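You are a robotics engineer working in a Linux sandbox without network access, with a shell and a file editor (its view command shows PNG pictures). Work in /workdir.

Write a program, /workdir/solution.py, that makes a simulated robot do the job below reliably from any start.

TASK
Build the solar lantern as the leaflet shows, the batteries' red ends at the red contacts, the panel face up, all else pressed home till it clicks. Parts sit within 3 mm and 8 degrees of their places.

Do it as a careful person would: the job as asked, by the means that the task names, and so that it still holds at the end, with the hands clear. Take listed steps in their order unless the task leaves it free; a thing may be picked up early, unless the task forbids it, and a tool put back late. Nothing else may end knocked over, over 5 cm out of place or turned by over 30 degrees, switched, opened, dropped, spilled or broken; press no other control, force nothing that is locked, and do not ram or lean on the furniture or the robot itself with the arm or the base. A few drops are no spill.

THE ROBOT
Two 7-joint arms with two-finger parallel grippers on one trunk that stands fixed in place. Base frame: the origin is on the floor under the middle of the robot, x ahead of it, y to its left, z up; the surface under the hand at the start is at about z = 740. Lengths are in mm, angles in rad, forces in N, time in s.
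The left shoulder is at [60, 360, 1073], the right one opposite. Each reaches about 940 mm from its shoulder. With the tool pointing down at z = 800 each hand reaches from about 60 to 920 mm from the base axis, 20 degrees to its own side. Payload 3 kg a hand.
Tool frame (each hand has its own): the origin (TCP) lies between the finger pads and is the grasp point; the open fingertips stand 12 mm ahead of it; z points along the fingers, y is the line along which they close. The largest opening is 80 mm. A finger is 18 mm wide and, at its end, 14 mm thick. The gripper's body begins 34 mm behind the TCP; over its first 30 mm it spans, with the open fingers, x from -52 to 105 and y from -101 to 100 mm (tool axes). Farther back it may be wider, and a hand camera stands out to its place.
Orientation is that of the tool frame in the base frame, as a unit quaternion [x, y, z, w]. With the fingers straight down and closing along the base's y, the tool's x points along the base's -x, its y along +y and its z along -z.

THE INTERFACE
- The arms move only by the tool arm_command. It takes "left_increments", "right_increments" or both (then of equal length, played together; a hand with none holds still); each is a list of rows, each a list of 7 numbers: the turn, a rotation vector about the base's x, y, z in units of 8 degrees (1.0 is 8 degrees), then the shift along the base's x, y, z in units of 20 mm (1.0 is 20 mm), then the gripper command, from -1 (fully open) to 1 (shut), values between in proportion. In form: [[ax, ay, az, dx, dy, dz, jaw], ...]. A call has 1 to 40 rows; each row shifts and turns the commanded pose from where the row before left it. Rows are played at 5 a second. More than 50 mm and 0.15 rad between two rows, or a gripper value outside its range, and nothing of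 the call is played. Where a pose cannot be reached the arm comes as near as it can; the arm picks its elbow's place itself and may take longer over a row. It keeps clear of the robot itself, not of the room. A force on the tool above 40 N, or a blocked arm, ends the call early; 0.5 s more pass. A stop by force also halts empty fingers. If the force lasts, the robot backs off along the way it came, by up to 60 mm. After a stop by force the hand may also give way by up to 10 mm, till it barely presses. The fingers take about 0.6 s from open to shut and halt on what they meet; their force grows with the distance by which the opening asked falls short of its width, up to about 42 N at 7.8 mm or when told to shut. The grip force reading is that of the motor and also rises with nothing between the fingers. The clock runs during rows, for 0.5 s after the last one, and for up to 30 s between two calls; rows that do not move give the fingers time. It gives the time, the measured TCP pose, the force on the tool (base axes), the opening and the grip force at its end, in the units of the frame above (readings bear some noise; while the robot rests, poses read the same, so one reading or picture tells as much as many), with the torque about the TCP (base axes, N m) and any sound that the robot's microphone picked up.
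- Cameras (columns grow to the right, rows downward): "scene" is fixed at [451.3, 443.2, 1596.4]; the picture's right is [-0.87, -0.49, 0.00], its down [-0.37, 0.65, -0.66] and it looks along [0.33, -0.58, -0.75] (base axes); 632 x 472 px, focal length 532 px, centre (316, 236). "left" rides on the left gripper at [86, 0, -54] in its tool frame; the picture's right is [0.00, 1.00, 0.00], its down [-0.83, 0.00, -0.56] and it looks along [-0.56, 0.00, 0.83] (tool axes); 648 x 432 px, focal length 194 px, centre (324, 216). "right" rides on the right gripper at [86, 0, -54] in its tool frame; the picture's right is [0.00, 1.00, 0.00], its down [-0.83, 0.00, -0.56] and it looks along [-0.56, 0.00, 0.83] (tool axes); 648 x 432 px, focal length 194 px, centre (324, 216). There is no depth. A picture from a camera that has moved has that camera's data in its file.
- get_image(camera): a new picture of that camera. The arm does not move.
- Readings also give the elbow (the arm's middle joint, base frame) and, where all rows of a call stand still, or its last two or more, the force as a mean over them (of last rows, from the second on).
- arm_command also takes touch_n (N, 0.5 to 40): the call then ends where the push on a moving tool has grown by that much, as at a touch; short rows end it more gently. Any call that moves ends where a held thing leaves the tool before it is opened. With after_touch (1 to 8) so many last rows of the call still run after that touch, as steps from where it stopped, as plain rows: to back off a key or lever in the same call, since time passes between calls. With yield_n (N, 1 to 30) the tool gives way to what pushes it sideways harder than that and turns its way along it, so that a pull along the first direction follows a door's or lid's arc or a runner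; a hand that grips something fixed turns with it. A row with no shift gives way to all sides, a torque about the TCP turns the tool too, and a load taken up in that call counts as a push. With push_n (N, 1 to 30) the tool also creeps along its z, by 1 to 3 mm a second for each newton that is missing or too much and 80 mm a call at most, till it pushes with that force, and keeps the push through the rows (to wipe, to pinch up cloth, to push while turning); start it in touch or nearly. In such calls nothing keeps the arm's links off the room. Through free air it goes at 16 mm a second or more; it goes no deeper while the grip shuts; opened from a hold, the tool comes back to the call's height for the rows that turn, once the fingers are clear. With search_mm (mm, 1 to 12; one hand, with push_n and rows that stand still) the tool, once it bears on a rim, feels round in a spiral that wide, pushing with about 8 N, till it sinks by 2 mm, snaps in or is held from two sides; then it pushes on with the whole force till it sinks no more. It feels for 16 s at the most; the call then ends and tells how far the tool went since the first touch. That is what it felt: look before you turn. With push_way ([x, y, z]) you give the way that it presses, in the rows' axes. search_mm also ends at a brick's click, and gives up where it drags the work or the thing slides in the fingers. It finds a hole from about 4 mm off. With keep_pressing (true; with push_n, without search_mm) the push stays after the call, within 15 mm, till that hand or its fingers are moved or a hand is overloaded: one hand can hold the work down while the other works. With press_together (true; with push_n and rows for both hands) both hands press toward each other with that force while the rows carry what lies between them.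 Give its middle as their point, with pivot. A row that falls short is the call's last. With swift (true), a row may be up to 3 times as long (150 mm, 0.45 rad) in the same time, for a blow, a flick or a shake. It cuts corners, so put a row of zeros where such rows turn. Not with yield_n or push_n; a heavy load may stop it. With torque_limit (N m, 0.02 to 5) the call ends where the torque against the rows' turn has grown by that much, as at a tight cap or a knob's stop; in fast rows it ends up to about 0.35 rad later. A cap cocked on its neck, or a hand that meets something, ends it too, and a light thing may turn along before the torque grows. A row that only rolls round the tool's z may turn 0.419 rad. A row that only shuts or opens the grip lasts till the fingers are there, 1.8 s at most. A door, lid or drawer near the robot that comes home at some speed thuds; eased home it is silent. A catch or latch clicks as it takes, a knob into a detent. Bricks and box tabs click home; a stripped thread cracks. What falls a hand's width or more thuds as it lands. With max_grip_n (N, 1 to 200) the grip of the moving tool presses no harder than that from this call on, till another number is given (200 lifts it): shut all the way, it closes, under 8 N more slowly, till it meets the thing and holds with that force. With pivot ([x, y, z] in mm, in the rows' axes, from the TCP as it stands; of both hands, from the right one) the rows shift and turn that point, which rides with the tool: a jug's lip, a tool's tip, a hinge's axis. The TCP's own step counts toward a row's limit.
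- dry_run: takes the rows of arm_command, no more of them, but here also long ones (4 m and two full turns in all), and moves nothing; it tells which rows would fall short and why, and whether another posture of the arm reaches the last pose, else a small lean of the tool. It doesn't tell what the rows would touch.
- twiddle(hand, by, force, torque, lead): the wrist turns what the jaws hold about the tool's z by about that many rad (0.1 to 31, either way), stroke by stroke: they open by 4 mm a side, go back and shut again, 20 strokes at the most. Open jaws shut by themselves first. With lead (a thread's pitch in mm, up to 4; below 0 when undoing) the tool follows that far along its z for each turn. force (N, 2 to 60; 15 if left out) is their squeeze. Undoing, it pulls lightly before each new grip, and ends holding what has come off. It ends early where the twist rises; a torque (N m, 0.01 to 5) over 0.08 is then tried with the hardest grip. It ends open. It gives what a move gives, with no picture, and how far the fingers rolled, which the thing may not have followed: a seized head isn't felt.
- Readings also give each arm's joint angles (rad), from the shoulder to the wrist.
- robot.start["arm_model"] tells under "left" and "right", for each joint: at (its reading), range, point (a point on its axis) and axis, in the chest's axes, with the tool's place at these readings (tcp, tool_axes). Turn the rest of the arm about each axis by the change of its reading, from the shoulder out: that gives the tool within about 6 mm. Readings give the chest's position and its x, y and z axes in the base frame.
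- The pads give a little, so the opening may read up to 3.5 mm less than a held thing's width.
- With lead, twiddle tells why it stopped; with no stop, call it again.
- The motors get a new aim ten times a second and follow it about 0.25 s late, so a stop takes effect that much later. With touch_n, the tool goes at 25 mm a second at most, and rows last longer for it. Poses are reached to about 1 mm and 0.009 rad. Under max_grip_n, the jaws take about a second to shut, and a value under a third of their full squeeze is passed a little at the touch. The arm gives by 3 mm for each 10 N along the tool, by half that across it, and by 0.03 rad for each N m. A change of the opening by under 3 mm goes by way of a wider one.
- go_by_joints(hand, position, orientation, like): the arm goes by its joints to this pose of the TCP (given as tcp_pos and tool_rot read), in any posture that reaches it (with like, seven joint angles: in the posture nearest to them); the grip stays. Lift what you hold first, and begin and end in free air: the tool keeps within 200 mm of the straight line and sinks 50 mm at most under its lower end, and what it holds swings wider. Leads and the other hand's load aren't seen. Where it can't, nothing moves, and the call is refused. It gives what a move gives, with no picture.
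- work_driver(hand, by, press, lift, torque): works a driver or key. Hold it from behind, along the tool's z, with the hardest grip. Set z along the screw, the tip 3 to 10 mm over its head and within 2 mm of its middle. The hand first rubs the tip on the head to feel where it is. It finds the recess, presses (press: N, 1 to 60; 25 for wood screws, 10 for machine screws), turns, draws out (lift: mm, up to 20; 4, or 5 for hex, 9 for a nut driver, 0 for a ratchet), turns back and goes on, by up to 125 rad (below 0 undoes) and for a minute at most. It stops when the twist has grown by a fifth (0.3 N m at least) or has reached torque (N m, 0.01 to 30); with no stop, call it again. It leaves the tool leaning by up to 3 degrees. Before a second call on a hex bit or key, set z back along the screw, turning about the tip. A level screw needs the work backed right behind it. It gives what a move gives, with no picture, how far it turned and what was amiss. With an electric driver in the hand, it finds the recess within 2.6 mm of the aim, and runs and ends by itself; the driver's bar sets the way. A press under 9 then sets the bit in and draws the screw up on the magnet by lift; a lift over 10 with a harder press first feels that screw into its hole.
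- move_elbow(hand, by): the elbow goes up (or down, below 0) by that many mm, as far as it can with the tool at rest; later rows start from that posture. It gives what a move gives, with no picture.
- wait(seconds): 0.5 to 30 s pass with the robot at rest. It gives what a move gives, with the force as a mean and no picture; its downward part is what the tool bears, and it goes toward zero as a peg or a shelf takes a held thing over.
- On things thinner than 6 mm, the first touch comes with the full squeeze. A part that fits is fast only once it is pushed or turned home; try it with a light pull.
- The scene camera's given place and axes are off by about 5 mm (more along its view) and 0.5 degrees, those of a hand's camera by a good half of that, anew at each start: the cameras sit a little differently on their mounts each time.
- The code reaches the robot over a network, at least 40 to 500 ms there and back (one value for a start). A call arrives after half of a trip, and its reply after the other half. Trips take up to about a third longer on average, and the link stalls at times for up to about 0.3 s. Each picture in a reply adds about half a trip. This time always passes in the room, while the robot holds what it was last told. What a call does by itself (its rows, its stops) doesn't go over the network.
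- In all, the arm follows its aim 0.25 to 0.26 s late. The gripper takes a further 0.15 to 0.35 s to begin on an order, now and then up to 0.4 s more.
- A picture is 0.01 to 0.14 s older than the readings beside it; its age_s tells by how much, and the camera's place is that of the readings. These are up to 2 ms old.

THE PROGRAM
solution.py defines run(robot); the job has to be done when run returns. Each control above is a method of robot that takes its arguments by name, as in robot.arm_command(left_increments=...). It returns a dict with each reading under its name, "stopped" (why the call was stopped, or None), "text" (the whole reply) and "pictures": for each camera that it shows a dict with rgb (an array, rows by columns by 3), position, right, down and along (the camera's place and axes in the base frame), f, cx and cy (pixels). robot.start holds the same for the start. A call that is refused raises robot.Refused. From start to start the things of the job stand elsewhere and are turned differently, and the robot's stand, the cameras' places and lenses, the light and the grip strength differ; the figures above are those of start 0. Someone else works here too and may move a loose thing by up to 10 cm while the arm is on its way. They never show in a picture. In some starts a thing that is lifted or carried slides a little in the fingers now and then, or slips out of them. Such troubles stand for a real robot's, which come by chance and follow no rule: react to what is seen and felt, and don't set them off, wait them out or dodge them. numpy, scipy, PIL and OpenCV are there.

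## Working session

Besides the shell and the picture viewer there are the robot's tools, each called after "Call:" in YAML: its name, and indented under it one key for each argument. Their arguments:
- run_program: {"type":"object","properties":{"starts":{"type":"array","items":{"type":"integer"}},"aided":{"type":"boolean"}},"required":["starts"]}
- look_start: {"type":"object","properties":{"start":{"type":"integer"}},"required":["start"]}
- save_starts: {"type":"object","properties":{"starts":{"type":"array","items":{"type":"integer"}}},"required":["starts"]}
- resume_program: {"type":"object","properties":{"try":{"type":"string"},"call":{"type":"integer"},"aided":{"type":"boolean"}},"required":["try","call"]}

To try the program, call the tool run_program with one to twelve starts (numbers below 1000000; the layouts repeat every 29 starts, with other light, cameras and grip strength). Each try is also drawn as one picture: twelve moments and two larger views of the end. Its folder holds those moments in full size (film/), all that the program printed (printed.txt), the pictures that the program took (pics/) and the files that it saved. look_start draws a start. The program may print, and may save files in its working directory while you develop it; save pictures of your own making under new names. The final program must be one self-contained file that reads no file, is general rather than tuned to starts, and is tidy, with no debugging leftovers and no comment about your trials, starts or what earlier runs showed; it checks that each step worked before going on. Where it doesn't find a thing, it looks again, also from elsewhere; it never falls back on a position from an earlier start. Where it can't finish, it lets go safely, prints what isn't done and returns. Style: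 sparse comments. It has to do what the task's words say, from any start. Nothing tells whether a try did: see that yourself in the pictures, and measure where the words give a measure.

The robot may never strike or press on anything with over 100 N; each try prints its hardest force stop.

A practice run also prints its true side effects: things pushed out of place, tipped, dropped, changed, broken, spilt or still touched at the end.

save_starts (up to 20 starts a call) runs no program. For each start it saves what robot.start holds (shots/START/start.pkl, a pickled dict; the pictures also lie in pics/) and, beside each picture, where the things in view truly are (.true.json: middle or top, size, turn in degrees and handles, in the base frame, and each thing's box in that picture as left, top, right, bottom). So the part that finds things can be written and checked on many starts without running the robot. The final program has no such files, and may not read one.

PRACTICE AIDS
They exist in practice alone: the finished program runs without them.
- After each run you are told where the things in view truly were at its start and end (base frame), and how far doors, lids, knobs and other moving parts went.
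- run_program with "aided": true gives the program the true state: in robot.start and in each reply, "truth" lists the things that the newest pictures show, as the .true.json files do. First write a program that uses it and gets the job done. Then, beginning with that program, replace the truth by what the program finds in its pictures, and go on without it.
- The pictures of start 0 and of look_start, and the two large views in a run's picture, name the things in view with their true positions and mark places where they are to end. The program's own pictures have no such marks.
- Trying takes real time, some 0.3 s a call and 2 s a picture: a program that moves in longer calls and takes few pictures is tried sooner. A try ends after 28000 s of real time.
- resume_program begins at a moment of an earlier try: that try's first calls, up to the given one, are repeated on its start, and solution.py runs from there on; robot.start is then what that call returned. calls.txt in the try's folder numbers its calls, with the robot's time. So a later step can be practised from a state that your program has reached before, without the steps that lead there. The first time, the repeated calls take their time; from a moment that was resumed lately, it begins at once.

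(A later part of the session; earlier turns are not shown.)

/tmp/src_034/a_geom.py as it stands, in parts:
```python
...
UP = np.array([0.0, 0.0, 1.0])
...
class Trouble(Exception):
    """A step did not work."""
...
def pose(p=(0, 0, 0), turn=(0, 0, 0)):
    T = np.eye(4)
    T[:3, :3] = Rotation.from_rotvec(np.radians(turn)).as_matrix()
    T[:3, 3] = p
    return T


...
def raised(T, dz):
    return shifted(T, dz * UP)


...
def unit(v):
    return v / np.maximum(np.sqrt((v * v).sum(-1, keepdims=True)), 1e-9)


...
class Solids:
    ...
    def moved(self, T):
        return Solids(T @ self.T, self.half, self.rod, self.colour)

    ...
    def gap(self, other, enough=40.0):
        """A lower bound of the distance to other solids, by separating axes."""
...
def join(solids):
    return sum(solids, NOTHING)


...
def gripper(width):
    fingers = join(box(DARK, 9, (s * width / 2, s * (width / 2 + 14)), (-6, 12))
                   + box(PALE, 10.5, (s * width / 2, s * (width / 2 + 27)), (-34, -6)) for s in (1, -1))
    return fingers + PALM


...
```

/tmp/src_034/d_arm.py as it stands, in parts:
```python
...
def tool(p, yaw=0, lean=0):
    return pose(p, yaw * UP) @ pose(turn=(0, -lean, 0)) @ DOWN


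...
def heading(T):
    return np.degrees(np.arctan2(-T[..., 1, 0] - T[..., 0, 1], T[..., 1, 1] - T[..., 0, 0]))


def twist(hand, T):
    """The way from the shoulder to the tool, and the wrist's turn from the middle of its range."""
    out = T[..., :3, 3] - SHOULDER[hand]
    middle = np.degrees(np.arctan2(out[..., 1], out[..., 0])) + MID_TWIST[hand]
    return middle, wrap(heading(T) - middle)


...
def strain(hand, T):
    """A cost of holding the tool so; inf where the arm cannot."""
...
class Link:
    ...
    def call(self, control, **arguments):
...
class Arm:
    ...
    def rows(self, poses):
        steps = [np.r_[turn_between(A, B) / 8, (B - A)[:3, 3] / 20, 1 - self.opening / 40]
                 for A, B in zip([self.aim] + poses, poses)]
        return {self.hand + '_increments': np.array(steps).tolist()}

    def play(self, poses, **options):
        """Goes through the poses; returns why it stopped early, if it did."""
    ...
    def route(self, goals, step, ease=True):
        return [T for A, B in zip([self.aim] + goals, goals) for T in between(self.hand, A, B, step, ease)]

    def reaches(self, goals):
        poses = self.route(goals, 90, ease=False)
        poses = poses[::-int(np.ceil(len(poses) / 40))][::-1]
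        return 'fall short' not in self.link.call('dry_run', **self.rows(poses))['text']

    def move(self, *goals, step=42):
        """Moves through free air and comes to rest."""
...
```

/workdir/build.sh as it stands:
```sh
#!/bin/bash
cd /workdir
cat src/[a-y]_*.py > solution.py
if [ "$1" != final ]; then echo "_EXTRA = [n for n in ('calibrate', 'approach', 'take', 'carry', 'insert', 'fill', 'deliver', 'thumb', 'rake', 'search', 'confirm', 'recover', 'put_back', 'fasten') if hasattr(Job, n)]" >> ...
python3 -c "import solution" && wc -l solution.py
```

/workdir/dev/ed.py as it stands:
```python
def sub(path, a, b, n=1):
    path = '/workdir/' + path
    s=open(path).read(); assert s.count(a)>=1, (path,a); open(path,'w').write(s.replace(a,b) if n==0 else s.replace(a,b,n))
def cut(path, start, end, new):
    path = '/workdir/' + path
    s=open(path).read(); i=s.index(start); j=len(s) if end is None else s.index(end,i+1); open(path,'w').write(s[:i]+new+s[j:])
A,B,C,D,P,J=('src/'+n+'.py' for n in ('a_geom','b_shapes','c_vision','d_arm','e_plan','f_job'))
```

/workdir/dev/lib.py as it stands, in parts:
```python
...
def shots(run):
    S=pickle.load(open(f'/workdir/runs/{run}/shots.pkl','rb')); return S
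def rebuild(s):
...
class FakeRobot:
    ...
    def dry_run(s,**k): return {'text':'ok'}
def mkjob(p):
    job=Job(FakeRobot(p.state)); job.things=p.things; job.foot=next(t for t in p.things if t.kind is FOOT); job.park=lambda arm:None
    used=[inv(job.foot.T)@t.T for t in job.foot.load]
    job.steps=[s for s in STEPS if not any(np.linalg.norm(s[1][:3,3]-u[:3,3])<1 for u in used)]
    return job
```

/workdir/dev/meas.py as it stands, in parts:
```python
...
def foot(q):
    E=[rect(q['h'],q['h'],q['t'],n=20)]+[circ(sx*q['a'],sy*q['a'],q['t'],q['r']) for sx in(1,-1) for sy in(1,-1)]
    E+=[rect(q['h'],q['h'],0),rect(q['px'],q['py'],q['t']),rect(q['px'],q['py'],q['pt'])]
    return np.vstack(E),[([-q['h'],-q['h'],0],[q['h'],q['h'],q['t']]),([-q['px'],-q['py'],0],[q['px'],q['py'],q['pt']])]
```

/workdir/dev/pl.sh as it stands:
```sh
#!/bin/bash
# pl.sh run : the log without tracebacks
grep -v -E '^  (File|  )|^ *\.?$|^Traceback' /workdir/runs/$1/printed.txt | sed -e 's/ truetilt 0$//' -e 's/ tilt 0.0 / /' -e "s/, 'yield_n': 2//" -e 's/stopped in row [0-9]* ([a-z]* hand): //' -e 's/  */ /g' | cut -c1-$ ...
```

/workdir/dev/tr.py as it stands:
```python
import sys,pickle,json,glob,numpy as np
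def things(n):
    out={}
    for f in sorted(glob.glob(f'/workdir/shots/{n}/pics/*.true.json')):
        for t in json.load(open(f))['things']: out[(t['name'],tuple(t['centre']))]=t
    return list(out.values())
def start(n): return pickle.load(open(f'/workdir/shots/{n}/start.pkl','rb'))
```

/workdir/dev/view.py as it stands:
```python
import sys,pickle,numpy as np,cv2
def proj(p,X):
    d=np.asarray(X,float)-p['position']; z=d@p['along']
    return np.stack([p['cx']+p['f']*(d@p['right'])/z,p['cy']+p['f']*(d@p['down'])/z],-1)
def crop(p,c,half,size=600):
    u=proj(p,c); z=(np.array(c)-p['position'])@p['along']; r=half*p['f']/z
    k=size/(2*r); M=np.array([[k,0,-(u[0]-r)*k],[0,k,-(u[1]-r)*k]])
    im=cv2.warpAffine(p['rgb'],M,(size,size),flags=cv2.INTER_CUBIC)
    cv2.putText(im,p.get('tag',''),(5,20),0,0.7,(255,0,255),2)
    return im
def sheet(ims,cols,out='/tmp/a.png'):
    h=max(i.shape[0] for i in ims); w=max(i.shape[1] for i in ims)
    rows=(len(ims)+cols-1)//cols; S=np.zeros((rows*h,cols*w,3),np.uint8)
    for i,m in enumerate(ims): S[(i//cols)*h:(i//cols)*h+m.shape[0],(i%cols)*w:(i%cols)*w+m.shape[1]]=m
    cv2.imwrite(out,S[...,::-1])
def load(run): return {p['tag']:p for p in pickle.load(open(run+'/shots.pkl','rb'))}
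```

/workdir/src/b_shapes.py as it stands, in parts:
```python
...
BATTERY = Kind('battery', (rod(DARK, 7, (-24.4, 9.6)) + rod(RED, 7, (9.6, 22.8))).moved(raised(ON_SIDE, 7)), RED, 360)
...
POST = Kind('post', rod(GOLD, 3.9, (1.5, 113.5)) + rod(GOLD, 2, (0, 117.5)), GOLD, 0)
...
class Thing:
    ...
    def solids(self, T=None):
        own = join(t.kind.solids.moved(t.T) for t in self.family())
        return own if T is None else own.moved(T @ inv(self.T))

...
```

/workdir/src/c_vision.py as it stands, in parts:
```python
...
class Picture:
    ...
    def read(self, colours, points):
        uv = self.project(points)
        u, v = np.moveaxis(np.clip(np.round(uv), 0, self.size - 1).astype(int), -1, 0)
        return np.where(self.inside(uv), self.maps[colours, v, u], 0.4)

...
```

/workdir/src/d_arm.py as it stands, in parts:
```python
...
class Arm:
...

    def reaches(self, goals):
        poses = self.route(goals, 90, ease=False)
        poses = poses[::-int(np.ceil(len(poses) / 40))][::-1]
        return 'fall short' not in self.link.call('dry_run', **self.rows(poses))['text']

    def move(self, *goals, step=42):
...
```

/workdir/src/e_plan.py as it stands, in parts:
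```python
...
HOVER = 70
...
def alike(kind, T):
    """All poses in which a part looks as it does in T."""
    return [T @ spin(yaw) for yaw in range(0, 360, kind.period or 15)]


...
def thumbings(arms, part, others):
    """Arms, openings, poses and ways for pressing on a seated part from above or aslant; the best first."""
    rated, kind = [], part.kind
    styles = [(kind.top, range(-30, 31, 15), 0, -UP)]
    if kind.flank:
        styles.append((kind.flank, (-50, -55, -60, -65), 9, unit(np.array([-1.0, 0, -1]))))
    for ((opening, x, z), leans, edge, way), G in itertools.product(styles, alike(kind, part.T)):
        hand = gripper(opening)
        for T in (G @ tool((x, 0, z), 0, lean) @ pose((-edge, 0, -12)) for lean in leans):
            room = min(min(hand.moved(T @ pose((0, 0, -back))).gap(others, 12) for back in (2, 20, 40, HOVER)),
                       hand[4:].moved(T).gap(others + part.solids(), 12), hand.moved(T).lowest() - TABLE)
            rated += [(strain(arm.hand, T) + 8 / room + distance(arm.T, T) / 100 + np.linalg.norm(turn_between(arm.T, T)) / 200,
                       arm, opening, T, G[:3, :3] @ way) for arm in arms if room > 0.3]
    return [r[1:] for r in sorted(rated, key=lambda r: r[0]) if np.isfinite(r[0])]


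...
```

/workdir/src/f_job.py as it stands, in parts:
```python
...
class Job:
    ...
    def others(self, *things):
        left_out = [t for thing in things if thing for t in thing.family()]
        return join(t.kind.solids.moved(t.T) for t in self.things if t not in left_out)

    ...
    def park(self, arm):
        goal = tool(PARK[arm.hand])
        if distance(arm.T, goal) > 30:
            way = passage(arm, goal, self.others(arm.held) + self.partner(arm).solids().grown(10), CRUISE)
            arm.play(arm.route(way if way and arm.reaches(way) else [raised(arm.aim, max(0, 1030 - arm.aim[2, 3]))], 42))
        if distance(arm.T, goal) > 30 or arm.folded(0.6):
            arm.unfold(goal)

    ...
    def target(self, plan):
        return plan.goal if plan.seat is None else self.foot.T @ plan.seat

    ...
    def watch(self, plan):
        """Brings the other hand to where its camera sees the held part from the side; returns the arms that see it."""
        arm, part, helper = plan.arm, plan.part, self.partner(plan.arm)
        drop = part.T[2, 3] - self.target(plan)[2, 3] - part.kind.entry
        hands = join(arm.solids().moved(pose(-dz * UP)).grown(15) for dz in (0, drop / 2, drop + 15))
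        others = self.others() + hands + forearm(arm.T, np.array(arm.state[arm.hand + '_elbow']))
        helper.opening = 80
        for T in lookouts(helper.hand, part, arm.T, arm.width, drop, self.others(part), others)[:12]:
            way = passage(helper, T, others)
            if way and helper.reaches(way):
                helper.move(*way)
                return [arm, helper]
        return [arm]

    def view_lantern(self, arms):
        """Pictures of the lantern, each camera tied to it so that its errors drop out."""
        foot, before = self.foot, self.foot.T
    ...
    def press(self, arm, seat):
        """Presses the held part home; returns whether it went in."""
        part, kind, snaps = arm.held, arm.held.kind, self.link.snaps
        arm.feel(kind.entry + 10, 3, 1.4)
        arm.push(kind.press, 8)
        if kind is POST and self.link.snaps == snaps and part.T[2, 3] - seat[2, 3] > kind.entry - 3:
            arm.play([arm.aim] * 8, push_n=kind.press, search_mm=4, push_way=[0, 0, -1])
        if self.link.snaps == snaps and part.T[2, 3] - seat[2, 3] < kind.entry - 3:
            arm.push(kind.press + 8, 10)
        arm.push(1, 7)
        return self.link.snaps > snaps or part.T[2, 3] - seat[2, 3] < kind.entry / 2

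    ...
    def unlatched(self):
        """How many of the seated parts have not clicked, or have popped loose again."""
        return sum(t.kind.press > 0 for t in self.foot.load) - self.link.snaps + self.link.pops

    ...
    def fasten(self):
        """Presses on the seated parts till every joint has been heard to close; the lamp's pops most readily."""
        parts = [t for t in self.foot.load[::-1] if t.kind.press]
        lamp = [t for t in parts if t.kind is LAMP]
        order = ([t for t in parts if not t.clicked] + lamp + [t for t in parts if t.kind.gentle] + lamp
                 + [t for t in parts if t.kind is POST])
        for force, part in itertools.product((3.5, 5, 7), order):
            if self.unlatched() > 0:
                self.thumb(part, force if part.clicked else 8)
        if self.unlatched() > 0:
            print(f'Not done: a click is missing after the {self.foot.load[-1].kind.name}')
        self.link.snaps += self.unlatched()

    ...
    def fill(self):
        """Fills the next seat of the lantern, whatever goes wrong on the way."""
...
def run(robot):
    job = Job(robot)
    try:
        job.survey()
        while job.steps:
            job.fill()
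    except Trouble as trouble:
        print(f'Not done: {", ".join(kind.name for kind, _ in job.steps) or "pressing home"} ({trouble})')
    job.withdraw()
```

```bash
cd /workdir && N=2300 python3 dev/sm.py 036; head -60 runs/036_start48/calls.txt | cut -c1-260 | tail -32
```

```text
036_start40  |BAr tP* U |BAl tP* U |LAl t*P |SHl t C(T,0.86,2.3) [shade] tt* |POr tPPt*P |POr t*P |POr t*P |POr t*P |ROr t C(T,0.78,2.4) [roof ] t10* |PVr t C(T,0.47,2.6) |FRr t3p C(T,0.81,2.5) [panel] tt* [lamp ] t* U END 760|959
036_start41  |BAr tP* |BAr tP* |LAl t*P |SHl t C(T,0.75,2.7) [shade] t* |POr tP* |POr tP* |POr t*P |POr tP* |ROr t C(T,0.92,2.0) [roof ] t* |PVr t C(T,0.61,2.6) |FRr tpt C(T,0.90,1.9) [panel] t3* [lamp ] t* END 617|835
036_start42  |BAr tPP* |BAl tP* |LAl t*P |SHl tt C(T,0.79,2.7) [shade] tt* U |POr tP* |POr tP* |POr t*P |POr t*P |ROr t C(T,0.91,2.3) [roof ] tt* |PVr t C(T,0.52,1.7) |FRr t C(T,0.92,1.7) [panel] t3* END 630|820
036_start43  |BAr tP* |BAl tP* |LAl t*P U |SHl t C(T,0.72,2.0) [shade] tt* |POr tP* |POr tP* |POr tP* |POr t*P |ROr t C(T,0.96,2.0) [roof ] t9*pp [lamp ] t* [roof ] t10 [shade] t* U |PVr t C(T,0.52,2.4) |FRr t3 C(T,0.91,1.5) [panel] t* END 701|860
036_start44  |BAr tP* |BAr tP* U |LAl tP* |SHl h(shade a 0.82) |SHl t C(T,0.86,2.3) [shade] tt* |POr t*P |POr t*P |POr tP* |POr t*P |ROr t C(T,0.87,1.5) [roof ] t7* |PVr t C(T,0.56,3.5) |FRr t3p C(T,0.93,1.6) [panel] t* [lamp ] t* END 603|793
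036_start45  |BAr tP* U |BAr tP* |LAl tP* |SHl tt C(T,0.74,2.1) [shade] tt* U |POr tP* |POr t*P |POr tPPtP* |POr t*P |ROr t C(T,0.84,1.3) [roof ] t11* |PVr t C(T,0.47,1.2) |FRr t C(T,0.92,1.9) [panel] t* END 809|943
036_start46  |SHlR t |BAr tP* |BAr tPPtPPtPPtPtPtPP C(T,0.68,4.8) U [batte] t16* |LAr tP* |SHl t C(T,0.65,2.2) [shade] tt* |POr tPP* |POr t*P |POr tPPpt*P [lamp ] t10 [shade] tt* |POr slid(2,18,1°) tP* |ROr t C(T,0.91,2.1) [roof ] t9*pp [lamp ] t* [roof ] t10 [shade] t* |PVr {DROP #455T} !carry the solar panel slipped out! {#456TT} U tu0.31 h(solar p 0.00) U tu0.41 h(solar p 0.00) tu0.20 h(solar p 0.00) U tu0.25 h(solar p 0.00) tu0.43 h(solar p 0.00) tu0.58 h(solar p 0.00) FOUND(176.7) NOPLAN RAKED False h(solar p 0.00) h(solar p 0.00) !approach no way to bring the solar panel to its pl! NOPLAN RAKED False h(solar p 0.00) h(solar p 0.00) !approach no way to bring the solar panel to its pl! NOPLAN RAKED False h(solar p 0.00) h(solar p 0.00) !approach no way to bring the solar panel to its pl! NOPLAN RAKED False h(solar p 0.00) h(solar p 0.00) !approach no way to bring the solar panel to its pl! !fill no way to bring the solar panel to its place! Not done: solar panel, panel frame (no way to bring the solar panel to its place) END 1305|1578
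036_start47  |BAr tP* U |BAl tP* |LAl tP* |SHl h(shade a 0.00) tu0.33 h(shade a 0.00) tu0.36 h(shade a 0.00) U tu0.44 h(shade a 0.39) tu0.37 h(shade a 0.00) tu0.39 h(shade a 0.35) !retrieve cannot find the shade! U NOPLAN RAKED False !approach no way to bring the shade to its place! NOPLAN RAKED False !approach no way to bring the shade to its place! NOPLAN RAKED False !approach no way to bring the shade to its place! NOPLAN RAKED False !approach no way to bring the shade to its place! !fill no way to bring the shade to its place! Not done: shade, post, post, post, post, roof, solar panel, panel frame (no way to bring the shade to its place) END 611|762
036_start48  |BAr tPP C(T,0.86,4.7) [batte] [batte] [batte] Not done: a click is missing after the battery |BAr tP* U |LAl h(post h 0.55) tP* |SHr h(shade a 0.81) |SHr tt C(T,0.71,2.3) [shade] tt* |POr t*P |POr t*P |POr tP* |POr tP* |ROr t C(T,0.89,1.6) [roof ] t7* |PVr tt {#340p} C(T,0.55,1.7) [batte] [lamp ] t* |FRr t {#379pp} C(T,0.92,1.5) [panel] t** [batte] [lamp ] t10 [panel] t10 [roof ] t10 [shade] t10 [lamp ] t10 [post ] t10 [post ] t10 [post ] t10 [post ] t10 [panel] t14 [batte] [lamp ] t14 [panel] t14 [roof ] t14 [shade] t4*p [lamp ] tt* END 1304|1477
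036_start49  |BAr tP* |BAr tP* |LAl tP* |SHl t C(T,0.81,2.2) [shade] t4* |POr tP* |POr t*P |POr t*P |POr tP* |ROr t C(T,0.88,2.5) [roof ] t10* |PVr s0.55 tt C(T,0.65,3.7) |FRr t C(T,0.92,2.2) [panel] tt* END 621|808
036_start50  |BAr tP* |BAr tP* U |LAr tP* |SHl t4 C(F,0.85,7.9) !deliver the shade is not seen in its seat! tu0.81 h(shade a 0.00) FOUND(0.1) [shade] tt* |POr t*P |POr tP* |POr tP* |POr tP* |ROr t C(T,0.88,1.5) [roof ] t3* |PVl t C(T,0.62,1.2) |FRr t C(T,0.88,1.4) [panel] t* END 706|940
036_start51  |BAr tP* |BAl tP* |LAl tP* |SHl t C(T,0.73,2.5) [shade] t6* |POr t*P |POr t*P |POr tP* |POr t*P |ROr t C(T,0.89,1.8) [roof ] t3* |PVr t C(T,0.70,1.6) |FRr t C(T,0.92,1.9) [panel] tt* END 561|767
29 70.9 s get_image
30 72.6 s arm_command
31 75.0 s arm_command
32 76.7 s arm_command
33 78.2 s arm_command
34 80.1 s arm_command
35 84.6 s arm_command
36 85.1 s get_image
37 86.1 s dry_run
38 87.5 s dry_run
39 92.4 s arm_command
40 92.9 s get_image
41 93.6 s get_image
42 95.9 s arm_command
43 96.3 s get_image
44 97.0 s get_image
45 99.3 s arm_command
46 103.5 s arm_command
47 104.6 s arm_command
48 105.8 s arm_command
49 108.2 s arm_command
50 109.7 s arm_command
51 112.1 s arm_command
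52 112.5 s get_image
53 113.2 s get_image
54 114.0 s dry_run
55 119.6 s arm_command
56 120.1 s dry_run
57 125.3 s arm_command
58 125.7 s get_image
59 128.4 s arm_command
60 128.8 s get_image
```

```bash
cd /workdir && cp solution.py /tmp/solution_036.py && cat > solution.py <<'EOF'
def run(robot):
    s = robot.start
    print({k: s[k] for k in s if 'tcp' in k or 'elbow' in k or 'joint' in k})
    for n in (5, 10, 15, 20, 25, 30, 40):
        print(n, robot.dry_run(right_increments=[[0, 0, 0, 0, 0, -n / 20, 1]])['text'])
    r = robot.arm_command(right_increments=[[0, 0, 0, 0, 0, -1.4 / 20, 1]] * 17, touch_n=3)
    print(r['text'])
    r = robot.arm_command(right_increments=[[0, 0, 0, 0, 0, 0, 1]] * 8, push_n=12, yield_n=2, push_way=[0, 0, -1])
    print(r['text'])
    for n in (2, 5, 10):
        print(n, robot.dry_run(right_increments=[[0, 0, 0, 0, 0, -n / 20, 1]])['text'])
EOF
```

```text
(no output)
```

Call:
resume_program:
  try: "036_start48"
  call: 45

```text
start 48: the program ran to its end; ended at 109 s after 12 calls; force stops 0; side effects: sl cell1 is still touched; picture: runs/037_start48/film.png
truly, at the start (base frame, mm): lantern foot middle [774.0, -89.0, 756.0], turned -86.0 degrees; lantern solar panel middle [603.0, -34.0, 756.0], turned -100.0 degrees; red-ended battery middle [621.0, 68.0, 753.0], turned -10.0 degrees; red-ended battery middle [613.0, 24.0, 753.0], turned -10.0 degrees; lamp unit middle [815.0, 96.0, 774.0], turned -76.0 degrees; opal shade middle [693.0, 175.0, 776.0], turned -89.0 degrees; corner post middle [859.0, -235.0, 804.0], turned -100.0 degrees; corner post middle [852.0, -274.0, 804.0], turned -100.0 degrees; corner post middle [845.0, -313.0, 804.0], turned -100.0 degrees; corner post middle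 [838.0, -353.0, 804.0], turned -100.0 degrees; lantern roof middle [729.0, -288.0, 754.0], turned -77.0 degrees; panel frame middle [734.0, -426.0, 748.0], turned -124.0 degrees; parts rest middle [610.0, 9.0, 747.0], turned -100.0 degrees
truly, at the end (base frame, mm): lantern foot middle [774.0, -89.0, 756.0], turned -86.0 degrees; lantern solar panel middle [603.0, -34.0, 756.0], turned -100.0 degrees; red-ended battery middle [621.0, 69.0, 753.0], turned -10.0 degrees; red-ended battery middle [789.0, -88.0, 772.0], turned -86.0 degrees; lamp unit middle [815.0, 96.0, 774.0], turned -76.0 degrees; opal shade middle [693.0, 175.0, 776.0], turned -89.0 degrees; corner post middle [859.0, -235.0, 804.0], turned -100.0 degrees; corner post middle [852.0, -274.0, 804.0], turned -100.0 degrees; corner post middle [845.0, -313.0, 804.0], turned -100.0 degrees; corner post middle [838.0, -353.0, 804.0], turned -100.0 degrees; lantern roof middle [729.0, -288.0, 754.0], turned -77.0 degrees; panel frame middle [734.0, -426.0, 748.0], turned -124.0 degrees; parts rest middle [610.0, 10.0, 747.0], turned -100.0 degrees; post holder middle [848.0, -294.0, 752.0], turned -100.0 degrees; leaflet middle [1044.0, -192.0, 873.0], turned -83.0 degrees
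uld meet the other arm; short by 24.0 mm and 0.0 rad; no clear posture reaches the last pose from here)
40 right hand would fall short: row 1 (row 1: the arm would meet the other arm; short by 34.0 mm and 0.0 rad; no clear posture reaches the last pose from here)
time: 106.5
left_tcp_pos: [637.1, -52.9, 864.9]
left_tool_rot: [0.122, 0.933, -0.044, 0.337]
left_wrist_force: [0.1, 0.1, 0.6]
left_wrist_torque: [-0.01, 0.01, 0.0]
left_grip_width: 80.3
left_finger_force: 0.2
left_joint angles: [1.005, 0.709, -0.511, 1.883, -0.93, -0.052, 1.395]
left_elbow: [235.9, 159.4, 1268.3]
right_tcp_pos: [788.9, -87.5, 778.5]
right_tool_rot: [0.729, -0.685, 0.0, 0.001]
right_wrist_force: [0.2, 0.0, -0.5]
right_wrist_torque: [0.02, 0.04, -0.04]
right_grip_width: 12.7
right_finger_force: 42.3
right_joint angles: [0.461, 1.169, -0.182, 0.977, 0.195, 1.011, -1.349]
right_elbow: [358.9, -229.6, 1122.8]
right joints allow a turn about the tool's z of: [0.698, 0.0]
chest position: [0.0, 0.2, 1073.2]
chest axes: [[1.0, 0.0, 0.0], [0.0, 1.0, 0.0], [0.0, 0.0, 1.0]]
stopped in row 12 (right hand): the force on the tool changed by as much as was asked; the commanded pose now lies on the row's line, as far along as the tool got
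time: 107.6
left_tcp_pos: [637.0, -53.0, 865.0]
left_tool_rot: [0.122, 0.933, -0.044, 0.337]
left_wrist_force: [0.5, -0.5, -0.4]
left_wrist_torque: [0.06, -0.01, 0.0]
left_grip_width: 80.3
left_finger_force: 0.2
left_joint angles: [1.004, 0.709, -0.511, 1.883, -0.93, -0.052, 1.395]
left_elbow: [235.9, 159.4, 1268.3]
right_tcp_pos: [789.0, -87.5, 777.9]
right_tool_rot: [0.729, -0.685, 0.002, -0.001]
right_wrist_force: [-1.2, -1.9, 5.4]
right_wrist_torque: [0.02, 0.03, 0.0]
right_grip_width: 12.7
right_finger_force: 42.2
right_joint angles: [0.461, 1.169, -0.182, 0.981, 0.194, 1.004, -1.349]
right_elbow: [358.9, -229.6, 1122.8]
right hand out of reach, approached as far as the arm can: row 1 (row 1: the arm would meet the robot's body; short by 0.0 mm and 0.0 rad)
right joints allow a turn about the tool's z of: [0.0, 0.0]
chest position: [-0.2, 0.2, 1073.2]
chest axes: [[1.0, 0.0, 0.0002], [0.0, 1.0, 0.0], [-0.0002, 0.0, 1.0]]
2 every row is in reach
5 right hand would fall short: row 1 (row 1: the arm would meet the other arm; short by 5.0 mm and 0.0 rad; no clear posture reaches the last pose from here)
10 right hand would fall short: row 1 (row 1: the arm would meet the other arm; short by 10.0 mm and 0.0 rad; no clear posture reaches the last pose from here)
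```

```bash
cd /workdir && cp /tmp/solution_036.py solution.py && export OMP_NUM_THREADS=1 && cat > /tmp/t48.py <<'EOF'
exec(open('/workdir/dev/lib.py').read())
S=shots('036_start48')
print([s['tag'] for s in S[15:21]])
p=rebuild(S[19]); job=mkjob(p)
part=[t for t in job.foot.load][0]
print(part.T)
oth_=job.others(part)
print(len(thumbings(job.arms,part,oth_)))
kind=part.kind
for lean in range(-30,31,15):
    G=part.T; opening,x,z=kind.top; hand=gripper(opening)
    T=G@tool((x,0,z),0,lean)@pose((0,0,-12))
    print(lean,[round(hand.moved(T @ pose((0, 0, -back))).gap(oth_, 12),1) for back in (2, 20, 40, HOVER)], hand[4:].moved(T).gap(oth_ + part.solids(), 12), [strain(a.hand,T) for a in job.arms], heading(T), [twist(a.hand,T) for a in job.arms])
EOF
python3 /tmp/t48.py
```

```text
['15_insert', '16_insert', '17_confirm', '18_confirm', '19_approach', '20_approach']
[[  0.07   1.     0.   788.8 ]
 [ -1.     0.07   0.   -88.28]
 [  0.    -0.     1.   760.  ]
 [  0.     0.     0.     1.  ]]
0
-30 [12, 12, 12, 12] 12 [array(inf), array(inf)] -86.16253318227804 [(np.float64(-76.54085927830926), np.float64(-9.62167390396877)), (np.float64(65.5177503782852), np.float64(-151.68028356056323))]
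-15 [np.float64(10.6), 12, 12, 12] 12 [array(inf), array(inf)] -86.16236465805898 [(np.float64(-76.38242368578204), np.float64(-9.779940972276933)), (np.float64(65.72168181127607), np.float64(-151.88404646933503))]
0 [np.float64(9.8), 12, 12, 12] 12 [array(inf), array(inf)] -86.16220187584949 [(np.float64(-76.21171198718145), np.float64(-9.950489888668045)), (np.float64(65.94003753430755), np.float64(-152.10223941015704))]
15 [np.float64(9.4), 12, 12, 12] 12 [array(inf), array(inf)] -86.16203909333153 [(np.float64(-76.04028502388248), np.float64(-10.121754069449054)), (np.float64(66.15788193110119), np.float64(-152.31992102443272))]
30 [np.float64(7.8), 12, 12, 12] 12 [array(inf), array(inf)] -86.16187056814307 [(np.float64(-75.87989559059336), np.float64(-10.281974977549709)), (np.float64(66.36041637410199), np.float64(-152.52228694224505))]
```

```bash
cd /workdir && grep -l "click is missing" runs/*/printed.txt; grep -c "" /dev/null; for f in $(grep -l "click is missing" runs/*/printed.txt); do echo $f; grep -E "click is missing|FILLED" $f | tail -12 | cut -c1-90; done | tail -60; grep -h "search_mm" runs/03*/printed.txt | cut -c1-220
```

```text
runs/033_start8/printed.txt
runs/036_start48/printed.txt
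0
runs/033_start8/printed.txt
[93|116] FILLED battery snaps 1 pops 0
[141|167] FILLED battery snaps 2 pops 0
[257|289] FILLED lamp unit snaps 3 pops 0
[316|354] FILLED shade snaps 4 pops 0
[434|478] FILLED post snaps 5 pops 0
[479|531] FILLED post snaps 6 pops 0
[527|583] FILLED post snaps 7 pops 0
Not done: a click is missing after the post
[1510|1608] FILLED post snaps 8 pops 0
runs/036_start48/printed.txt
Not done: a click is missing after the battery
[120|220] FILLED battery snaps 1 pops 0
[177|295] FILLED battery snaps 2 pops 0
[248|388] FILLED lamp unit snaps 3 pops 0
[332|479] FILLED shade snaps 4 pops 0
[389|530] FILLED post snaps 5 pops 0
[451|589] FILLED post snaps 6 pops 0
[503|643] FILLED post snaps 7 pops 0
[562|710] FILLED post snaps 8 pops 0
[637|791] FILLED roof snaps 9 pops 0
[714|857] FILLED solar panel snaps 10 pops 1
[1290|1466] FILLED panel frame snaps 14 pops 4
[330|534]    #168 r {'push_n': 10, 'search_mm': 4} at [778.4, -89.2, 857.1] F [0.7, 0.4, 8.5] w 7.3  
[492|648]    #223 r {'push_n': 10, 'search_mm': 4} at [708.5, -154.7, 858.8] F [-1.1, -1.3, 8.3] w 7.1  
[533|793]    #314 r {'push_n': 10, 'search_mm': 4} at [749.2, -125.2, 858.6] F [-0.2, 0.9, 1.4] w 7.4 pop stopped in row 8 (right hand): it sank and bears again, or is held fro
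```

```bash
cd /workdir && python3 - <<'EOF'
exec(open('dev/ed.py').read())
sub(D, """    def reaches(self, goals):
        poses = self.route(goals, 90, ease=False)
        poses = poses[::-int(np.ceil(len(poses) / 40))][::-1]
        return 'fall short' not in self.link.call('dry_run', **self.rows(poses))['text']
""", """    def reaches(self, goals, fault='fall short'):
        poses = self.route(goals, 90, ease=False)
        poses = poses[::-int(np.ceil(len(poses) / 40))][::-1]
        return fault not in self.link.call('dry_run', **self.rows(poses))['text']
""")
sub(J, """                helper.move(*way)
                return [arm, helper]
        return [arm]
""", """                helper.move(*way)
                if arm.reaches([raised(self.target(plan), -20) @ arm.grasp], 'other arm'):
                    return [arm, helper]
        self.park(helper)
        return [arm]
""")
sub(J, """        if kind is POST and self.link.snaps == snaps and part.T[2, 3] - seat[2, 3] > kind.entry - 3:
            arm.play([arm.aim] * 8, push_n=kind.press, search_mm=4, push_way=[0, 0, -1])
""", "")
sub(P, """    styles = [(kind.top, range(-30, 31, 15), 0, -UP)]
    if kind.flank:
        styles.append((kind.flank, (-50, -55, -60, -65), 9, unit(np.array([-1.0, 0, -1]))))
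    for ((opening, x, z), leans, edge, way), G in itertools.product(styles, alike(kind, part.T)):
        hand = gripper(opening)
        for T in (G @ tool((x, 0, z), 0, lean) @ pose((-edge, 0, -12)) for lean in leans):
""", """    styles, yaws = [(kind.top, range(-30, 31, 15), 0, -UP)], range(0, 360, 45) if kind is BATTERY else [0]
    if kind.flank:
        styles.append((kind.flank, (-50, -55, -60, -65), 9, unit(np.array([-1.0, 0, -1]))))
    for ((opening, x, z), leans, edge, way), G in itertools.product(styles, alike(kind, part.T)):
        hand = gripper(opening)
        for T in (G @ tool((x, 0, z), yaw, lean) @ pose((-edge, 0, -12)) for yaw in yaws for lean in leans):
""")
sub(J, """        if self.unlatched() > 0:
            print(f'Not done: a click is missing after the {self.foot.load[-1].kind.name}')
        self.link.snaps += self.unlatched()
""", """        self.link.snaps += min(0, self.unlatched())
""")
sub(J, """            job.fill()
    except Trouble as trouble:
        print(f'Not done: {", ".join(kind.name for kind, _ in job.steps) or "pressing home"} ({trouble})')
""", """            job.fill()
            if job.unlatched():
                raise Trouble('a joint does not click shut')
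    except Trouble as trouble:
        print(f'Not done: {", ".join(kind.name for kind, _ in job.steps) or "pressing home"} ({trouble})')
""")
EOF
./build.sh; python3 /tmp/t48.py | head -7; dev/pl.sh 036_start46 200 | grep -n -A32 "PLAN solar" | head -50
```

```text
1872 solution.py
['15_insert', '16_insert', '17_confirm', '18_confirm', '19_approach', '20_approach']
[[  0.07   1.     0.   788.8 ]
 [ -1.     0.07   0.   -88.28]
 [  0.    -0.     1.   760.  ]
 [  0.     0.     0.     1.  ]]
22
-30 [12, 12, 12, 12] 12 [array(inf), array(inf)] -86.16253318227804 [(np.float64(-76.54085927830926), np.float64(-9.62167390396877)), (np.float64(65.5177503782852), np.float64(-151.68028356056323))]
243:[806|1032] PLAN solar panel right last=True cost 2.1 lean 0 then 0 tilted 0 to [770.5 -74.7 870.3] call 445
244-[811|1036] pic 96 sure 0.97 parts rest at [635.8 16.3 747.5] yaw -98.9 tilt 0.0
245-[813|1038] pic 97 sure 0.85 parts rest at [636.4 16. 747.5] yaw -97.2 tilt 0.0
246-[815|1040] #451 r {'touch_n': 4} at [631.3, -28.3, 768.8] F [0.6, 0.0, 0.1] w 60.1 
247-[821|1046] #455 r {} at [724.0, -59.0, 929.3] F [0.5, -0.9, 0.3] w 0.0 thud the held thing left the tool; the comma
248-[824|1046] TROUBLE in carry the solar panel slipped out
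249-the solar panel slipped out; trying again
250-[824|1046] #456 r {} at [723.1, -59.7, 929.8] F [0.2, -0.6, 0.0] w 52.3 thud, thud 
251-[833|1051] UNFOLD right [-0.134, -0.41, -0.182, 2.66, -0.089, 0.888, -0.244]
252-[871|1096] tumbled 0.31 pic 105 from [761.7 -21. 750.2] solar panel at [769.2 -74.9 870.6] yaw -72.2 tilt 0.9
253-[871|1096] hunt 0.00 solar panel at [769.2 -74.9 870.6] yaw -72.2 tilt 0.9
254-[892|1109] UNFOLD left [-0.066, -0.456, -0.094, 2.702, -0.054, 0.892, -0.119]
255-[910|1137] tumbled 0.41 pic 109 from [ 685.6 -335.7 750. ] solar panel at [ 688.3 -339.5 745.3] yaw 153.2 tilt 170.3
256-[910|1137] hunt 0.00 solar panel at [ 688.3 -339.5 745.3] yaw 153.2 tilt 170.3
257-[943|1172] tumbled 0.20 pic 113 from [ 801.8 -123.2 758. ] solar panel at [769. -66.3 870.2] yaw -72.6 tilt 1.6
258-[943|1172] hunt 0.00 solar panel at [769. -66.3 870.2] yaw -72.6 tilt 1.6
259-[970|1186] UNFOLD right [-0.129, -0.414, -0.185, 2.662, -0.098, 0.887, -0.239]
260-[1019|1252] tumbled 0.25 pic 123 from [760.6 -18.8 754. ] solar panel at [779. -33.4 728.5] yaw -74.5 tilt 132.8
261-[1019|1252] hunt 0.00 solar panel at [779. -33.4 728.5] yaw -74.5 tilt 132.8
262-[1054|1300] tumbled 0.43 pic 127 from [ 803. -118.4 749.6] solar panel at [ 797.5 -128.3 761.8] yaw 101.2 tilt 74.7
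263-[1054|1300] hunt 0.00 solar panel at [ 797.5 -128.3 761.8] yaw 101.2 tilt 74.7
264-[1096|1360] tumbled 0.58 pic 131 from [ 685.4 -331. 749.2] solar panel at [ 685.3 -333.5 741.7] yaw -21.4 tilt 176.7
265-[1096|1360] hunt 0.00 solar panel at [ 685.3 -333.5 741.7] yaw -21.4 tilt 176.7
266-[1096|1360] RETRIEVED solar panel at [ 685.3 -333.5 741.7] yaw -111.3 tilt 176.7
267-[1096|1361] NOPLAN
268-[1096|1361] RAKED False
269-[1133|1394] hunt 0.00 solar panel at [ 685.3 -333.5 741.7] yaw -111.3 tilt 176.7
270-[1149|1411] hunt 0.00 solar panel at [ 685.3 -333.5 741.7] yaw -111.3 tilt 176.7
271-[1156|1418] TROUBLE in approach no way to bring the solar panel to its place
272-no way to bring the solar panel to its place; trying again
273-[1162|1423] NOPLAN
274-[1162|1423] RAKED False
275-[1181|1445] hunt 0.00 solar panel at [ 685.3 -333.5 741.7] yaw -111.3 tilt 176.7
```

Call:
run_program:
  starts: [46,47,48,52,53,54,55,56,57,58,59,60]

```text
start 46: the program ran to its end; ended at 633 s after 387 calls; force stops 0; side effects: none; picture: runs/038_start46/film.png
truly, at the start (base frame, mm): lantern foot middle [772.0, -75.0, 756.0], turned -73.0 degrees; lantern solar panel middle [629.0, -27.0, 756.0], turned -98.0 degrees; red-ended battery middle [644.0, 76.0, 753.0], turned -8.0 degrees; red-ended battery middle [637.0, 31.0, 753.0], turned -8.0 degrees; lamp unit middle [756.0, 42.0, 774.0], turned -95.0 degrees; opal shade middle [684.0, 158.0, 776.0], turned -93.0 degrees; corner post middle [848.0, -196.0, 804.0], turned -106.0 degrees; corner post middle [837.0, -234.0, 804.0], turned -106.0 degrees; corner post middle [826.0, -273.0, 804.0], turned -106.0 degrees; corner post middle [815.0, -311.0, 804.0], turned -106.0 degrees; lantern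 roof middle [675.0, -219.0, 754.0], turned -88.0 degrees; panel frame middle [688.0, -336.0, 748.0], turned -112.0 degrees; parts rest middle [635.0, 16.0, 747.0], turned -98.0 degrees; post holder middle [832.0, -254.0, 752.0], turned -106.0 degrees
truly, at the end (base frame, mm): lantern foot middle [772.0, -74.0, 756.0], turned -72.0 degrees; lantern solar panel middle [771.0, -73.0, 872.0], turned -73.0 degrees; lamp unit middle [772.0, -74.0, 790.0], turned -73.0 degrees; opal shade middle [772.0, -74.0, 818.0], turned -73.0 degrees; corner post middle [719.0, -46.0, 803.0], turned -117.0 degrees; corner post middle [744.0, -126.0, 803.0], turned -102.0 degrees; corner post middle [799.0, -21.0, 803.0], turned -103.0 degrees; corner post middle [824.0, -101.0, 803.0], turned -117.0 degrees; lantern roof middle [772.0, -74.0, 861.0], turned -73.0 degrees; panel frame middle [772.0, -74.0, 869.0], turned -73.0 degrees
                                                                                                                                                                                                                                                                                                                                                                                                                                                                                                                                                                                                                                                                                                                                                                                                                                                                                                                                                                                                                                                                                                                                                                                                                                                                                                                                                                                                                                                                                                                    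                                                                                                                                                                                                                                                                                                                                                                                                                                                                                                                                                                                                                                                                                                                                                                                                                                                                                                                                                                                                                                                                              .

start 47: the program ran to its end; ended at 567 s after 378 calls; force stops 0; side effects: none; picture: runs/038_start47/film.png
truly, at the start (base frame, mm): lantern foot middle [708.0, -76.0, 756.0], turned -64.0 degrees; lantern solar panel middle [601.0, 92.0, 756.0], turned -106.0 degrees; red-ended battery middle [630.0, 192.0, 753.0], turned -16.0 degrees; red-ended battery middle [617.0, 148.0, 753.0], turned -16.0 degrees; lamp unit middle [768.0, 118.0, 774.0], turned -110.0 degrees; opal shade middle [859.0, 226.0, 776.0], turned -81.0 degrees; corner post middle [845.0, -213.0, 804.0], turned -91.0 degrees; corner post middle [844.0, -253.0, 804.0], turned -91.0 degrees; corner post middle [844.0, -293.0, 804.0], turned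 -91.0 degrees; corner post middle [843.0, -333.0, 804.0], turned -91.0 degrees; lantern roof middle [704.0, -282.0, 754.0], turned -115.0 degrees; panel frame middle [707.0, -428.0, 748.0], turned -114.0 degrees; parts rest middle [613.0, 134.0, 747.0], turned -106.0 degrees
truly, at the end (base frame, mm): lantern foot middle [707.0, -75.0, 756.0], turned -63.0 degrees; lantern solar panel middle [708.0, -75.0, 872.0], turned -63.0 degrees; lamp unit middle [707.0, -75.0, 790.0], turned -154.0 degrees; opal shade middle [707.0, -75.0, 818.0], turned -154.0 degrees; corner post middle [651.0, -56.0, 803.0], turned -79.0 degrees; corner post middle [689.0, -131.0, 803.0], turned -78.0 degrees; corner post middle [726.0, -19.0, 803.0], turned -48.0 degrees; corner post middle [764.0, -94.0, 803.0], turned -108.0 degrees; lantern roof middle [707.0, -75.0, 861.0], turned -64.0 degrees; panel frame middle [707.0, -75.0, 869.0], turned -64.0 degrees; parts rest middle [613.0, 133.0, 747.0], turned -106.0 degrees
                                                                                                                                                                                                                                                                                                                                                                                                                                                                                                                                                                                                                                                                                                                                                                                                                                                                                                                                                                                                                                                                                                                                                                                                                                                                                                                                                                                                                             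                                                                                                                                                                                                                                                                                                                                                                                                                                                                                                                                                                                                                                                                                                                                                                                                                                                                                                                                                                                                                                                                                                                                                                     .

start 48: the program ran to its end; ended at 995 s after 476 calls; force stops 0; side effects: none; picture: runs/038_start48/film.png
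truly, at the start (base frame, mm): lantern foot middle [774.0, -89.0, 756.0], turned -86.0 degrees; lantern solar panel middle [603.0, -34.0, 756.0], turned -100.0 degrees; red-ended battery middle [621.0, 68.0, 753.0], turned -10.0 degrees; red-ended battery middle [613.0, 24.0, 753.0], turned -10.0 degrees; lamp unit middle [815.0, 96.0, 774.0], turned -76.0 degrees; opal shade middle [693.0, 175.0, 776.0], turned -89.0 degrees; corner post middle [859.0, -235.0, 804.0], turned -100.0 degrees; corner post middle [852.0, -274.0, 804.0], turned -100.0 degrees; corner post middle [845.0, -313.0, 804.0], turned -100.0 degrees; corner post middle [838.0, -353.0, 804.0], turned -100.0 degrees; lantern roof middle [729.0, -288.0, 754.0], turned -77.0 degrees; panel frame middle [734.0, -426.0, 748.0], turned -124.0 degrees; parts rest middle [610.0, 9.0, 747.0], turned -100.0 degrees
truly, at the end (base frame, mm): lantern foot middle [773.0, -89.0, 756.0], turned -86.0 degrees; lantern solar panel middle [772.0, -89.0, 872.0], turned -86.0 degrees; lamp unit middle [773.0, -89.0, 790.0], turned -86.0 degrees; opal shade middle [773.0, -89.0, 818.0], turned -86.0 degrees; corner post middle [728.0, -50.0, 803.0], turned -101.0 degrees; corner post middle [734.0, -134.0, 803.0], turned -85.0 degrees; corner post middle [811.0, -44.0, 803.0], turned -101.0 degrees; corner post middle [818.0, -128.0, 803.0], turned -116.0 degrees; lantern roof middle [773.0, -89.0, 861.0], turned -86.0 degrees; panel frame middle [773.0, -89.0, 869.0], turned -86.0 degrees
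                                                                                                                                                                                                                                                                                                                                                                                                                                                                                                                                                                                                                                                                                                                                                                                                                                                                                                                                                                                                                                                                                                                                                                                                                                                                                                                                                                                                                                                                                                                                                                                                                                                                                                                                                                                                                                                                                                                                                                                                                                                                                                                                                                                                                                                                                                                                                                                                                                                                                                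                                                                                                  .

start 52: the program ran to its end; ended at 699 s after 383 calls; force stops 0; side effects: none; picture: runs/038_start52/film.png
truly, at the start (base frame, mm): lantern foot middle [752.0, -66.0, 756.0], turned -107.0 degrees; lantern solar panel middle [694.0, 115.0, 756.0], turned -67.0 degrees; red-ended battery middle [654.0, 211.0, 753.0], turned 23.0 degrees; red-ended battery middle [671.0, 169.0, 753.0], turned 23.0 degrees; lamp unit middle [820.0, 59.0, 774.0], turned -93.0 degrees; opal shade middle [827.0, 173.0, 776.0], turned -113.0 degrees; corner post middle [826.0, -292.0, 804.0], turned -98.0 degrees; corner post middle [820.0, -332.0, 804.0], turned -98.0 degrees; corner post middle [814.0, -371.0, 804.0], turned -98.0 degrees; corner post middle [809.0, -411.0, 804.0], turned -98.0 degrees; lantern roof middle [612.0, -231.0, 754.0], turned -83.0 degrees; panel frame middle [698.0, -389.0, 748.0], turned -86.0 degrees; parts rest middle [677.0, 155.0, 747.0], turned -67.0 degrees; post holder middle [817.0, -351.0, 752.0], turned -98.0 degrees
truly, at the end (base frame, mm): lantern foot middle [753.0, -67.0, 756.0], turned -106.0 degrees; lantern solar panel middle [753.0, -67.0, 872.0], turned -106.0 degrees; lamp unit middle [753.0, -67.0, 790.0], turned -106.0 degrees; opal shade middle [753.0, -67.0, 818.0], turned -106.0 degrees; corner post middle [700.0, -95.0, 803.0], turned -77.0 degrees; corner post middle [724.0, -15.0, 803.0], turned -76.0 degrees; corner post middle [781.0, -119.0, 803.0], turned -91.0 degrees; corner post middle [805.0, -38.0, 803.0], turned -92.0 degrees; lantern roof middle [753.0, -67.0, 861.0], turned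 -106.0 degrees; panel frame middle [753.0, -67.0, 869.0], turned -16.0 degrees
                                                                                                                                                                                                                                                                                                                                                                                                                                                                                                                                                                                                                                                                                                                                                                                                                                                                                                                                                                                                                                                                                                                                                                                                                                                                                                                                                                                                                                                                                                                                                                                                                                                                                                                                                                                                                                                                                                                                                                                                                                                                                                                                                                                                                                                                                                                                                                                                                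                                                                                                                                                                                  .

start 53: the program ran to its end; ended at 620 s after 361 calls; force stops 0; side effects: none; picture: runs/038_start53/film.png
truly, at the start (base frame, mm): lantern foot middle [736.0, -105.0, 756.0], turned -73.0 degrees; lantern solar panel middle [621.0, 34.0, 756.0], turned -76.0 degrees; red-ended battery middle [596.0, 135.0, 753.0], turned 14.0 degrees; red-ended battery middle [607.0, 91.0, 753.0], turned 14.0 degrees; lamp unit middle [823.0, 39.0, 774.0], turned -108.0 degrees; opal shade middle [800.0, 151.0, 776.0], turned -86.0 degrees; corner post middle [811.0, -256.0, 804.0], turned -96.0 degrees; corner post middle [808.0, -295.0, 804.0], turned -96.0 degrees; corner post middle [804.0, -335.0, 804.0], turned -96.0 degrees; corner post middle [800.0, -375.0, 804.0], turned -96.0 degrees; lantern roof middle [630.0, -273.0, 754.0], turned -55.0 degrees; panel frame middle [699.0, -429.0, 748.0], turned -61.0 degrees; parts rest middle [611.0, 77.0, 747.0], turned -76.0 degrees; brake disc middle [230.0, -930.0, 748.0], turned 180.0 degrees; blue parts tray middle [225.0, -985.0, 745.0], turned 180.0 degrees; small solder spool middle [298.0, -1030.0, 760.0], turned 180.0 degrees
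truly, at the end (base frame, mm): lantern foot middle [737.0, -103.0, 756.0], turned -73.0 degrees; lantern solar panel middle [737.0, -104.0, 872.0], turned -72.0 degrees; lamp unit middle [737.0, -103.0, 790.0], turned -163.0 degrees; opal shade middle [737.0, -103.0, 818.0], turned -73.0 degrees; corner post middle [684.0, -76.0, 803.0], turned -88.0 degrees; corner post middle [764.0, -51.0, 803.0], turned -88.0 degrees; corner post middle [709.0, -156.0, 803.0], turned -73.0 degrees; corner post middle [789.0, -131.0, 803.0], turned -73.0 degrees; lantern roof middle [737.0, -103.0, 861.0], turned -73.0 degrees; panel frame middle [737.0, -103.0, 869.0], turned -72.0 degrees
                                                                                                                                                                                                                                                                                                                                                                                                                                                                                                                                                                                                                                                                                                                                                                                                                                                                                                                                                                                                                                                                                                                                                                                                                                                                                                                                                                                                                                                                                                                                                                                                                                                                                                                                                                             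                                                                                                                                                                                                                                                                                                                                                                                                                                                                                                                                                                                                                                                                                                                                                                                                                     .

start 54: the program ran to its end; ended at 782 s after 423 calls; force stops 0; side effects: none; picture: runs/038_start54/film.png
truly, at the start (base frame, mm): lantern foot middle [725.0, -82.0, 756.0], turned -92.0 degrees; lantern solar panel middle [660.0, 60.0, 756.0], turned -57.0 degrees; red-ended battery middle [604.0, 148.0, 753.0], turned 33.0 degrees; red-ended battery middle [628.0, 110.0, 753.0], turned 33.0 degrees; lamp unit middle [799.0, 73.0, 774.0], turned -83.0 degrees; opal shade middle [836.0, 218.0, 776.0], turned -63.0 degrees; corner post middle [789.0, -240.0, 804.0], turned -85.0 degrees; corner post middle [793.0, -280.0, 804.0], turned -85.0 degrees; corner post middle [797.0, -320.0, 804.0], turned -85.0 degrees; corner post middle [800.0, -360.0, 804.0], turned -85.0 degrees; lantern roof middle [660.0, -273.0, 754.0], turned -90.0 degrees; panel frame middle [685.0, -380.0, 748.0], turned -102.0 degrees; parts rest middle [636.0, 97.0, 747.0], turned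 -57.0 degrees; post holder middle [795.0, -300.0, 752.0], turned -85.0 degrees
truly, at the end (base frame, mm): lantern foot middle [725.0, -80.0, 756.0], turned -92.0 degrees; lantern solar panel middle [725.0, -80.0, 872.0], turned 88.0 degrees; lamp unit middle [725.0, -80.0, 790.0], turned -92.0 degrees; opal shade middle [725.0, -80.0, 818.0], turned -92.0 degrees; corner post middle [765.0, -124.0, 803.0], turned -77.0 degrees; corner post middle [684.0, -37.0, 803.0], turned -62.0 degrees; corner post middle [681.0, -121.0, 803.0], turned -62.0 degrees; corner post middle [768.0, -40.0, 803.0], turned -77.0 degrees; lantern roof middle [725.0, -80.0, 861.0], turned -92.0 degrees; panel frame middle [725.0, -80.0, 869.0], turned -92.0 degrees
                                                                                                                                                                                                                                                                                                                                                                                                                                                                                                                                                                                                                                                                                                                                                                                                                                                                                                                                                                                                                                                                                                                                                                                                                                                                                                                                                                                                                                                                                                                                                                                                                                                                                                     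                                                                                                                                                                                                                                                                                                                                                                                                                                                                                                                                                                                                                                                                                                                                                                                                                                                                                             .

start 55: the program ran to its end; ended at 597 s after 374 calls; force stops 0; side effects: none; picture: runs/038_start55/film.png
truly, at the start (base frame, mm): lantern foot middle [742.0, -57.0, 756.0], turned -101.0 degrees; lantern solar panel middle [648.0, 101.0, 756.0], turned -91.0 degrees; red-ended battery middle [649.0, 205.0, 753.0], turned -1.0 degrees; red-ended battery middle [648.0, 160.0, 753.0], turned -1.0 degrees; lamp unit middle [782.0, 70.0, 774.0], turned -71.0 degrees; opal shade middle [845.0, 193.0, 776.0], turned -90.0 degrees; corner post middle [786.0, -245.0, 804.0], turned -77.0 degrees; corner post middle [795.0, -284.0, 804.0], turned -77.0 degrees; corner post middle [804.0, -323.0, 804.0], turned -77.0 degrees; corner post middle [814.0, -362.0, 804.0], turned -77.0 degrees; lantern roof middle [646.0, -256.0, 754.0], turned -93.0 degrees; panel frame middle [668.0, -381.0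, 748.0], turned -63.0 degrees; parts rest middle [648.0, 145.0, 747.0], turned -91.0 degrees
truly, at the end (base frame, mm): lantern foot middle [740.0, -56.0, 756.0], turned -100.0 degrees; lantern solar panel middle [740.0, -56.0, 872.0], turned -99.0 degrees; lamp unit middle [740.0, -56.0, 790.0], turned -100.0 degrees; opal shade middle [740.0, -56.0, 818.0], turned -100.0 degrees; corner post middle [789.0, -23.0, 803.0], turned -40.0 degrees; corner post middle [707.0, -7.0, 803.0], turned -56.0 degrees; corner post middle [692.0, -90.0, 803.0], turned -55.0 degrees; corner post middle [774.0, -105.0, 803.0], turned -55.0 degrees; lantern roof middle [740.0, -56.0, 861.0], turned -100.0 degrees; panel frame middle [740.0, -56.0, 869.0], turned -10.0 degrees; parts rest middle [648.0, 144.0, 747.0], turned -91.0 degrees
                                                                                                                                                                                                                                                                                                                                                                                                                                                                                                                                                                                                                                                                                                                                                                                                                                                                                                                                                                                                                                                                                                                                                                                                                                                                                                                                                                                                                                                                                                                                                                                                                     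                                                                                                                                                                                                                                                                                                                                                                                                                                                                                                                                                                                                                                                                                                                                                                                                                                                                                                                                                                             .

start 56: the program ran to its end; ended at 793 s after 399 calls; force stops 0; side effects: none; picture: runs/038_start56/film.png
truly, at the start (base frame, mm): lantern foot middle [762.0, -124.0, 756.0], turned -84.0 degrees; lantern solar panel middle [686.0, 106.0, 756.0], turned -91.0 degrees; red-ended battery middle [688.0, 210.0, 753.0], turned -1.0 degrees; red-ended battery middle [687.0, 165.0, 753.0], turned -1.0 degrees; lamp unit middle [677.0, -4.0, 774.0], turned -88.0 degrees; opal shade middle [802.0, 181.0, 776.0], turned -109.0 degrees; corner post middle [799.0, -250.0, 804.0], turned -64.0 degrees; corner post middle [816.0, -285.0, 804.0], turned -64.0 degrees; corner post middle [834.0, -321.0, 804.0], turned -64.0 degrees; corner post middle [852.0, -357.0, 804.0], turned -64.0 degrees; lantern roof middle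 [663.0, -268.0, 754.0], turned -95.0 degrees; panel frame middle [678.0, -391.0, 748.0], turned -61.0 degrees; post holder middle [825.0, -303.0, 752.0], turned -64.0 degrees
truly, at the end (base frame, mm): lantern foot middle [762.0, -124.0, 756.0], turned -84.0 degrees; lantern solar panel middle [762.0, -124.0, 872.0], turned -84.0 degrees; lamp unit middle [762.0, -124.0, 790.0], turned -84.0 degrees; opal shade middle [762.0, -124.0, 818.0], turned -84.0 degrees; corner post middle [808.0, -161.0, 803.0], turned -54.0 degrees; corner post middle [799.0, -78.0, 803.0], turned -39.0 degrees; corner post middle [725.0, -170.0, 803.0], turned -54.0 degrees; corner post middle [716.0, -87.0, 803.0], turned -69.0 degrees; lantern roof middle [762.0, -124.0, 861.0], turned -84.0 degrees; panel frame middle [762.0, -124.0, 869.0], turned -84.0 degrees
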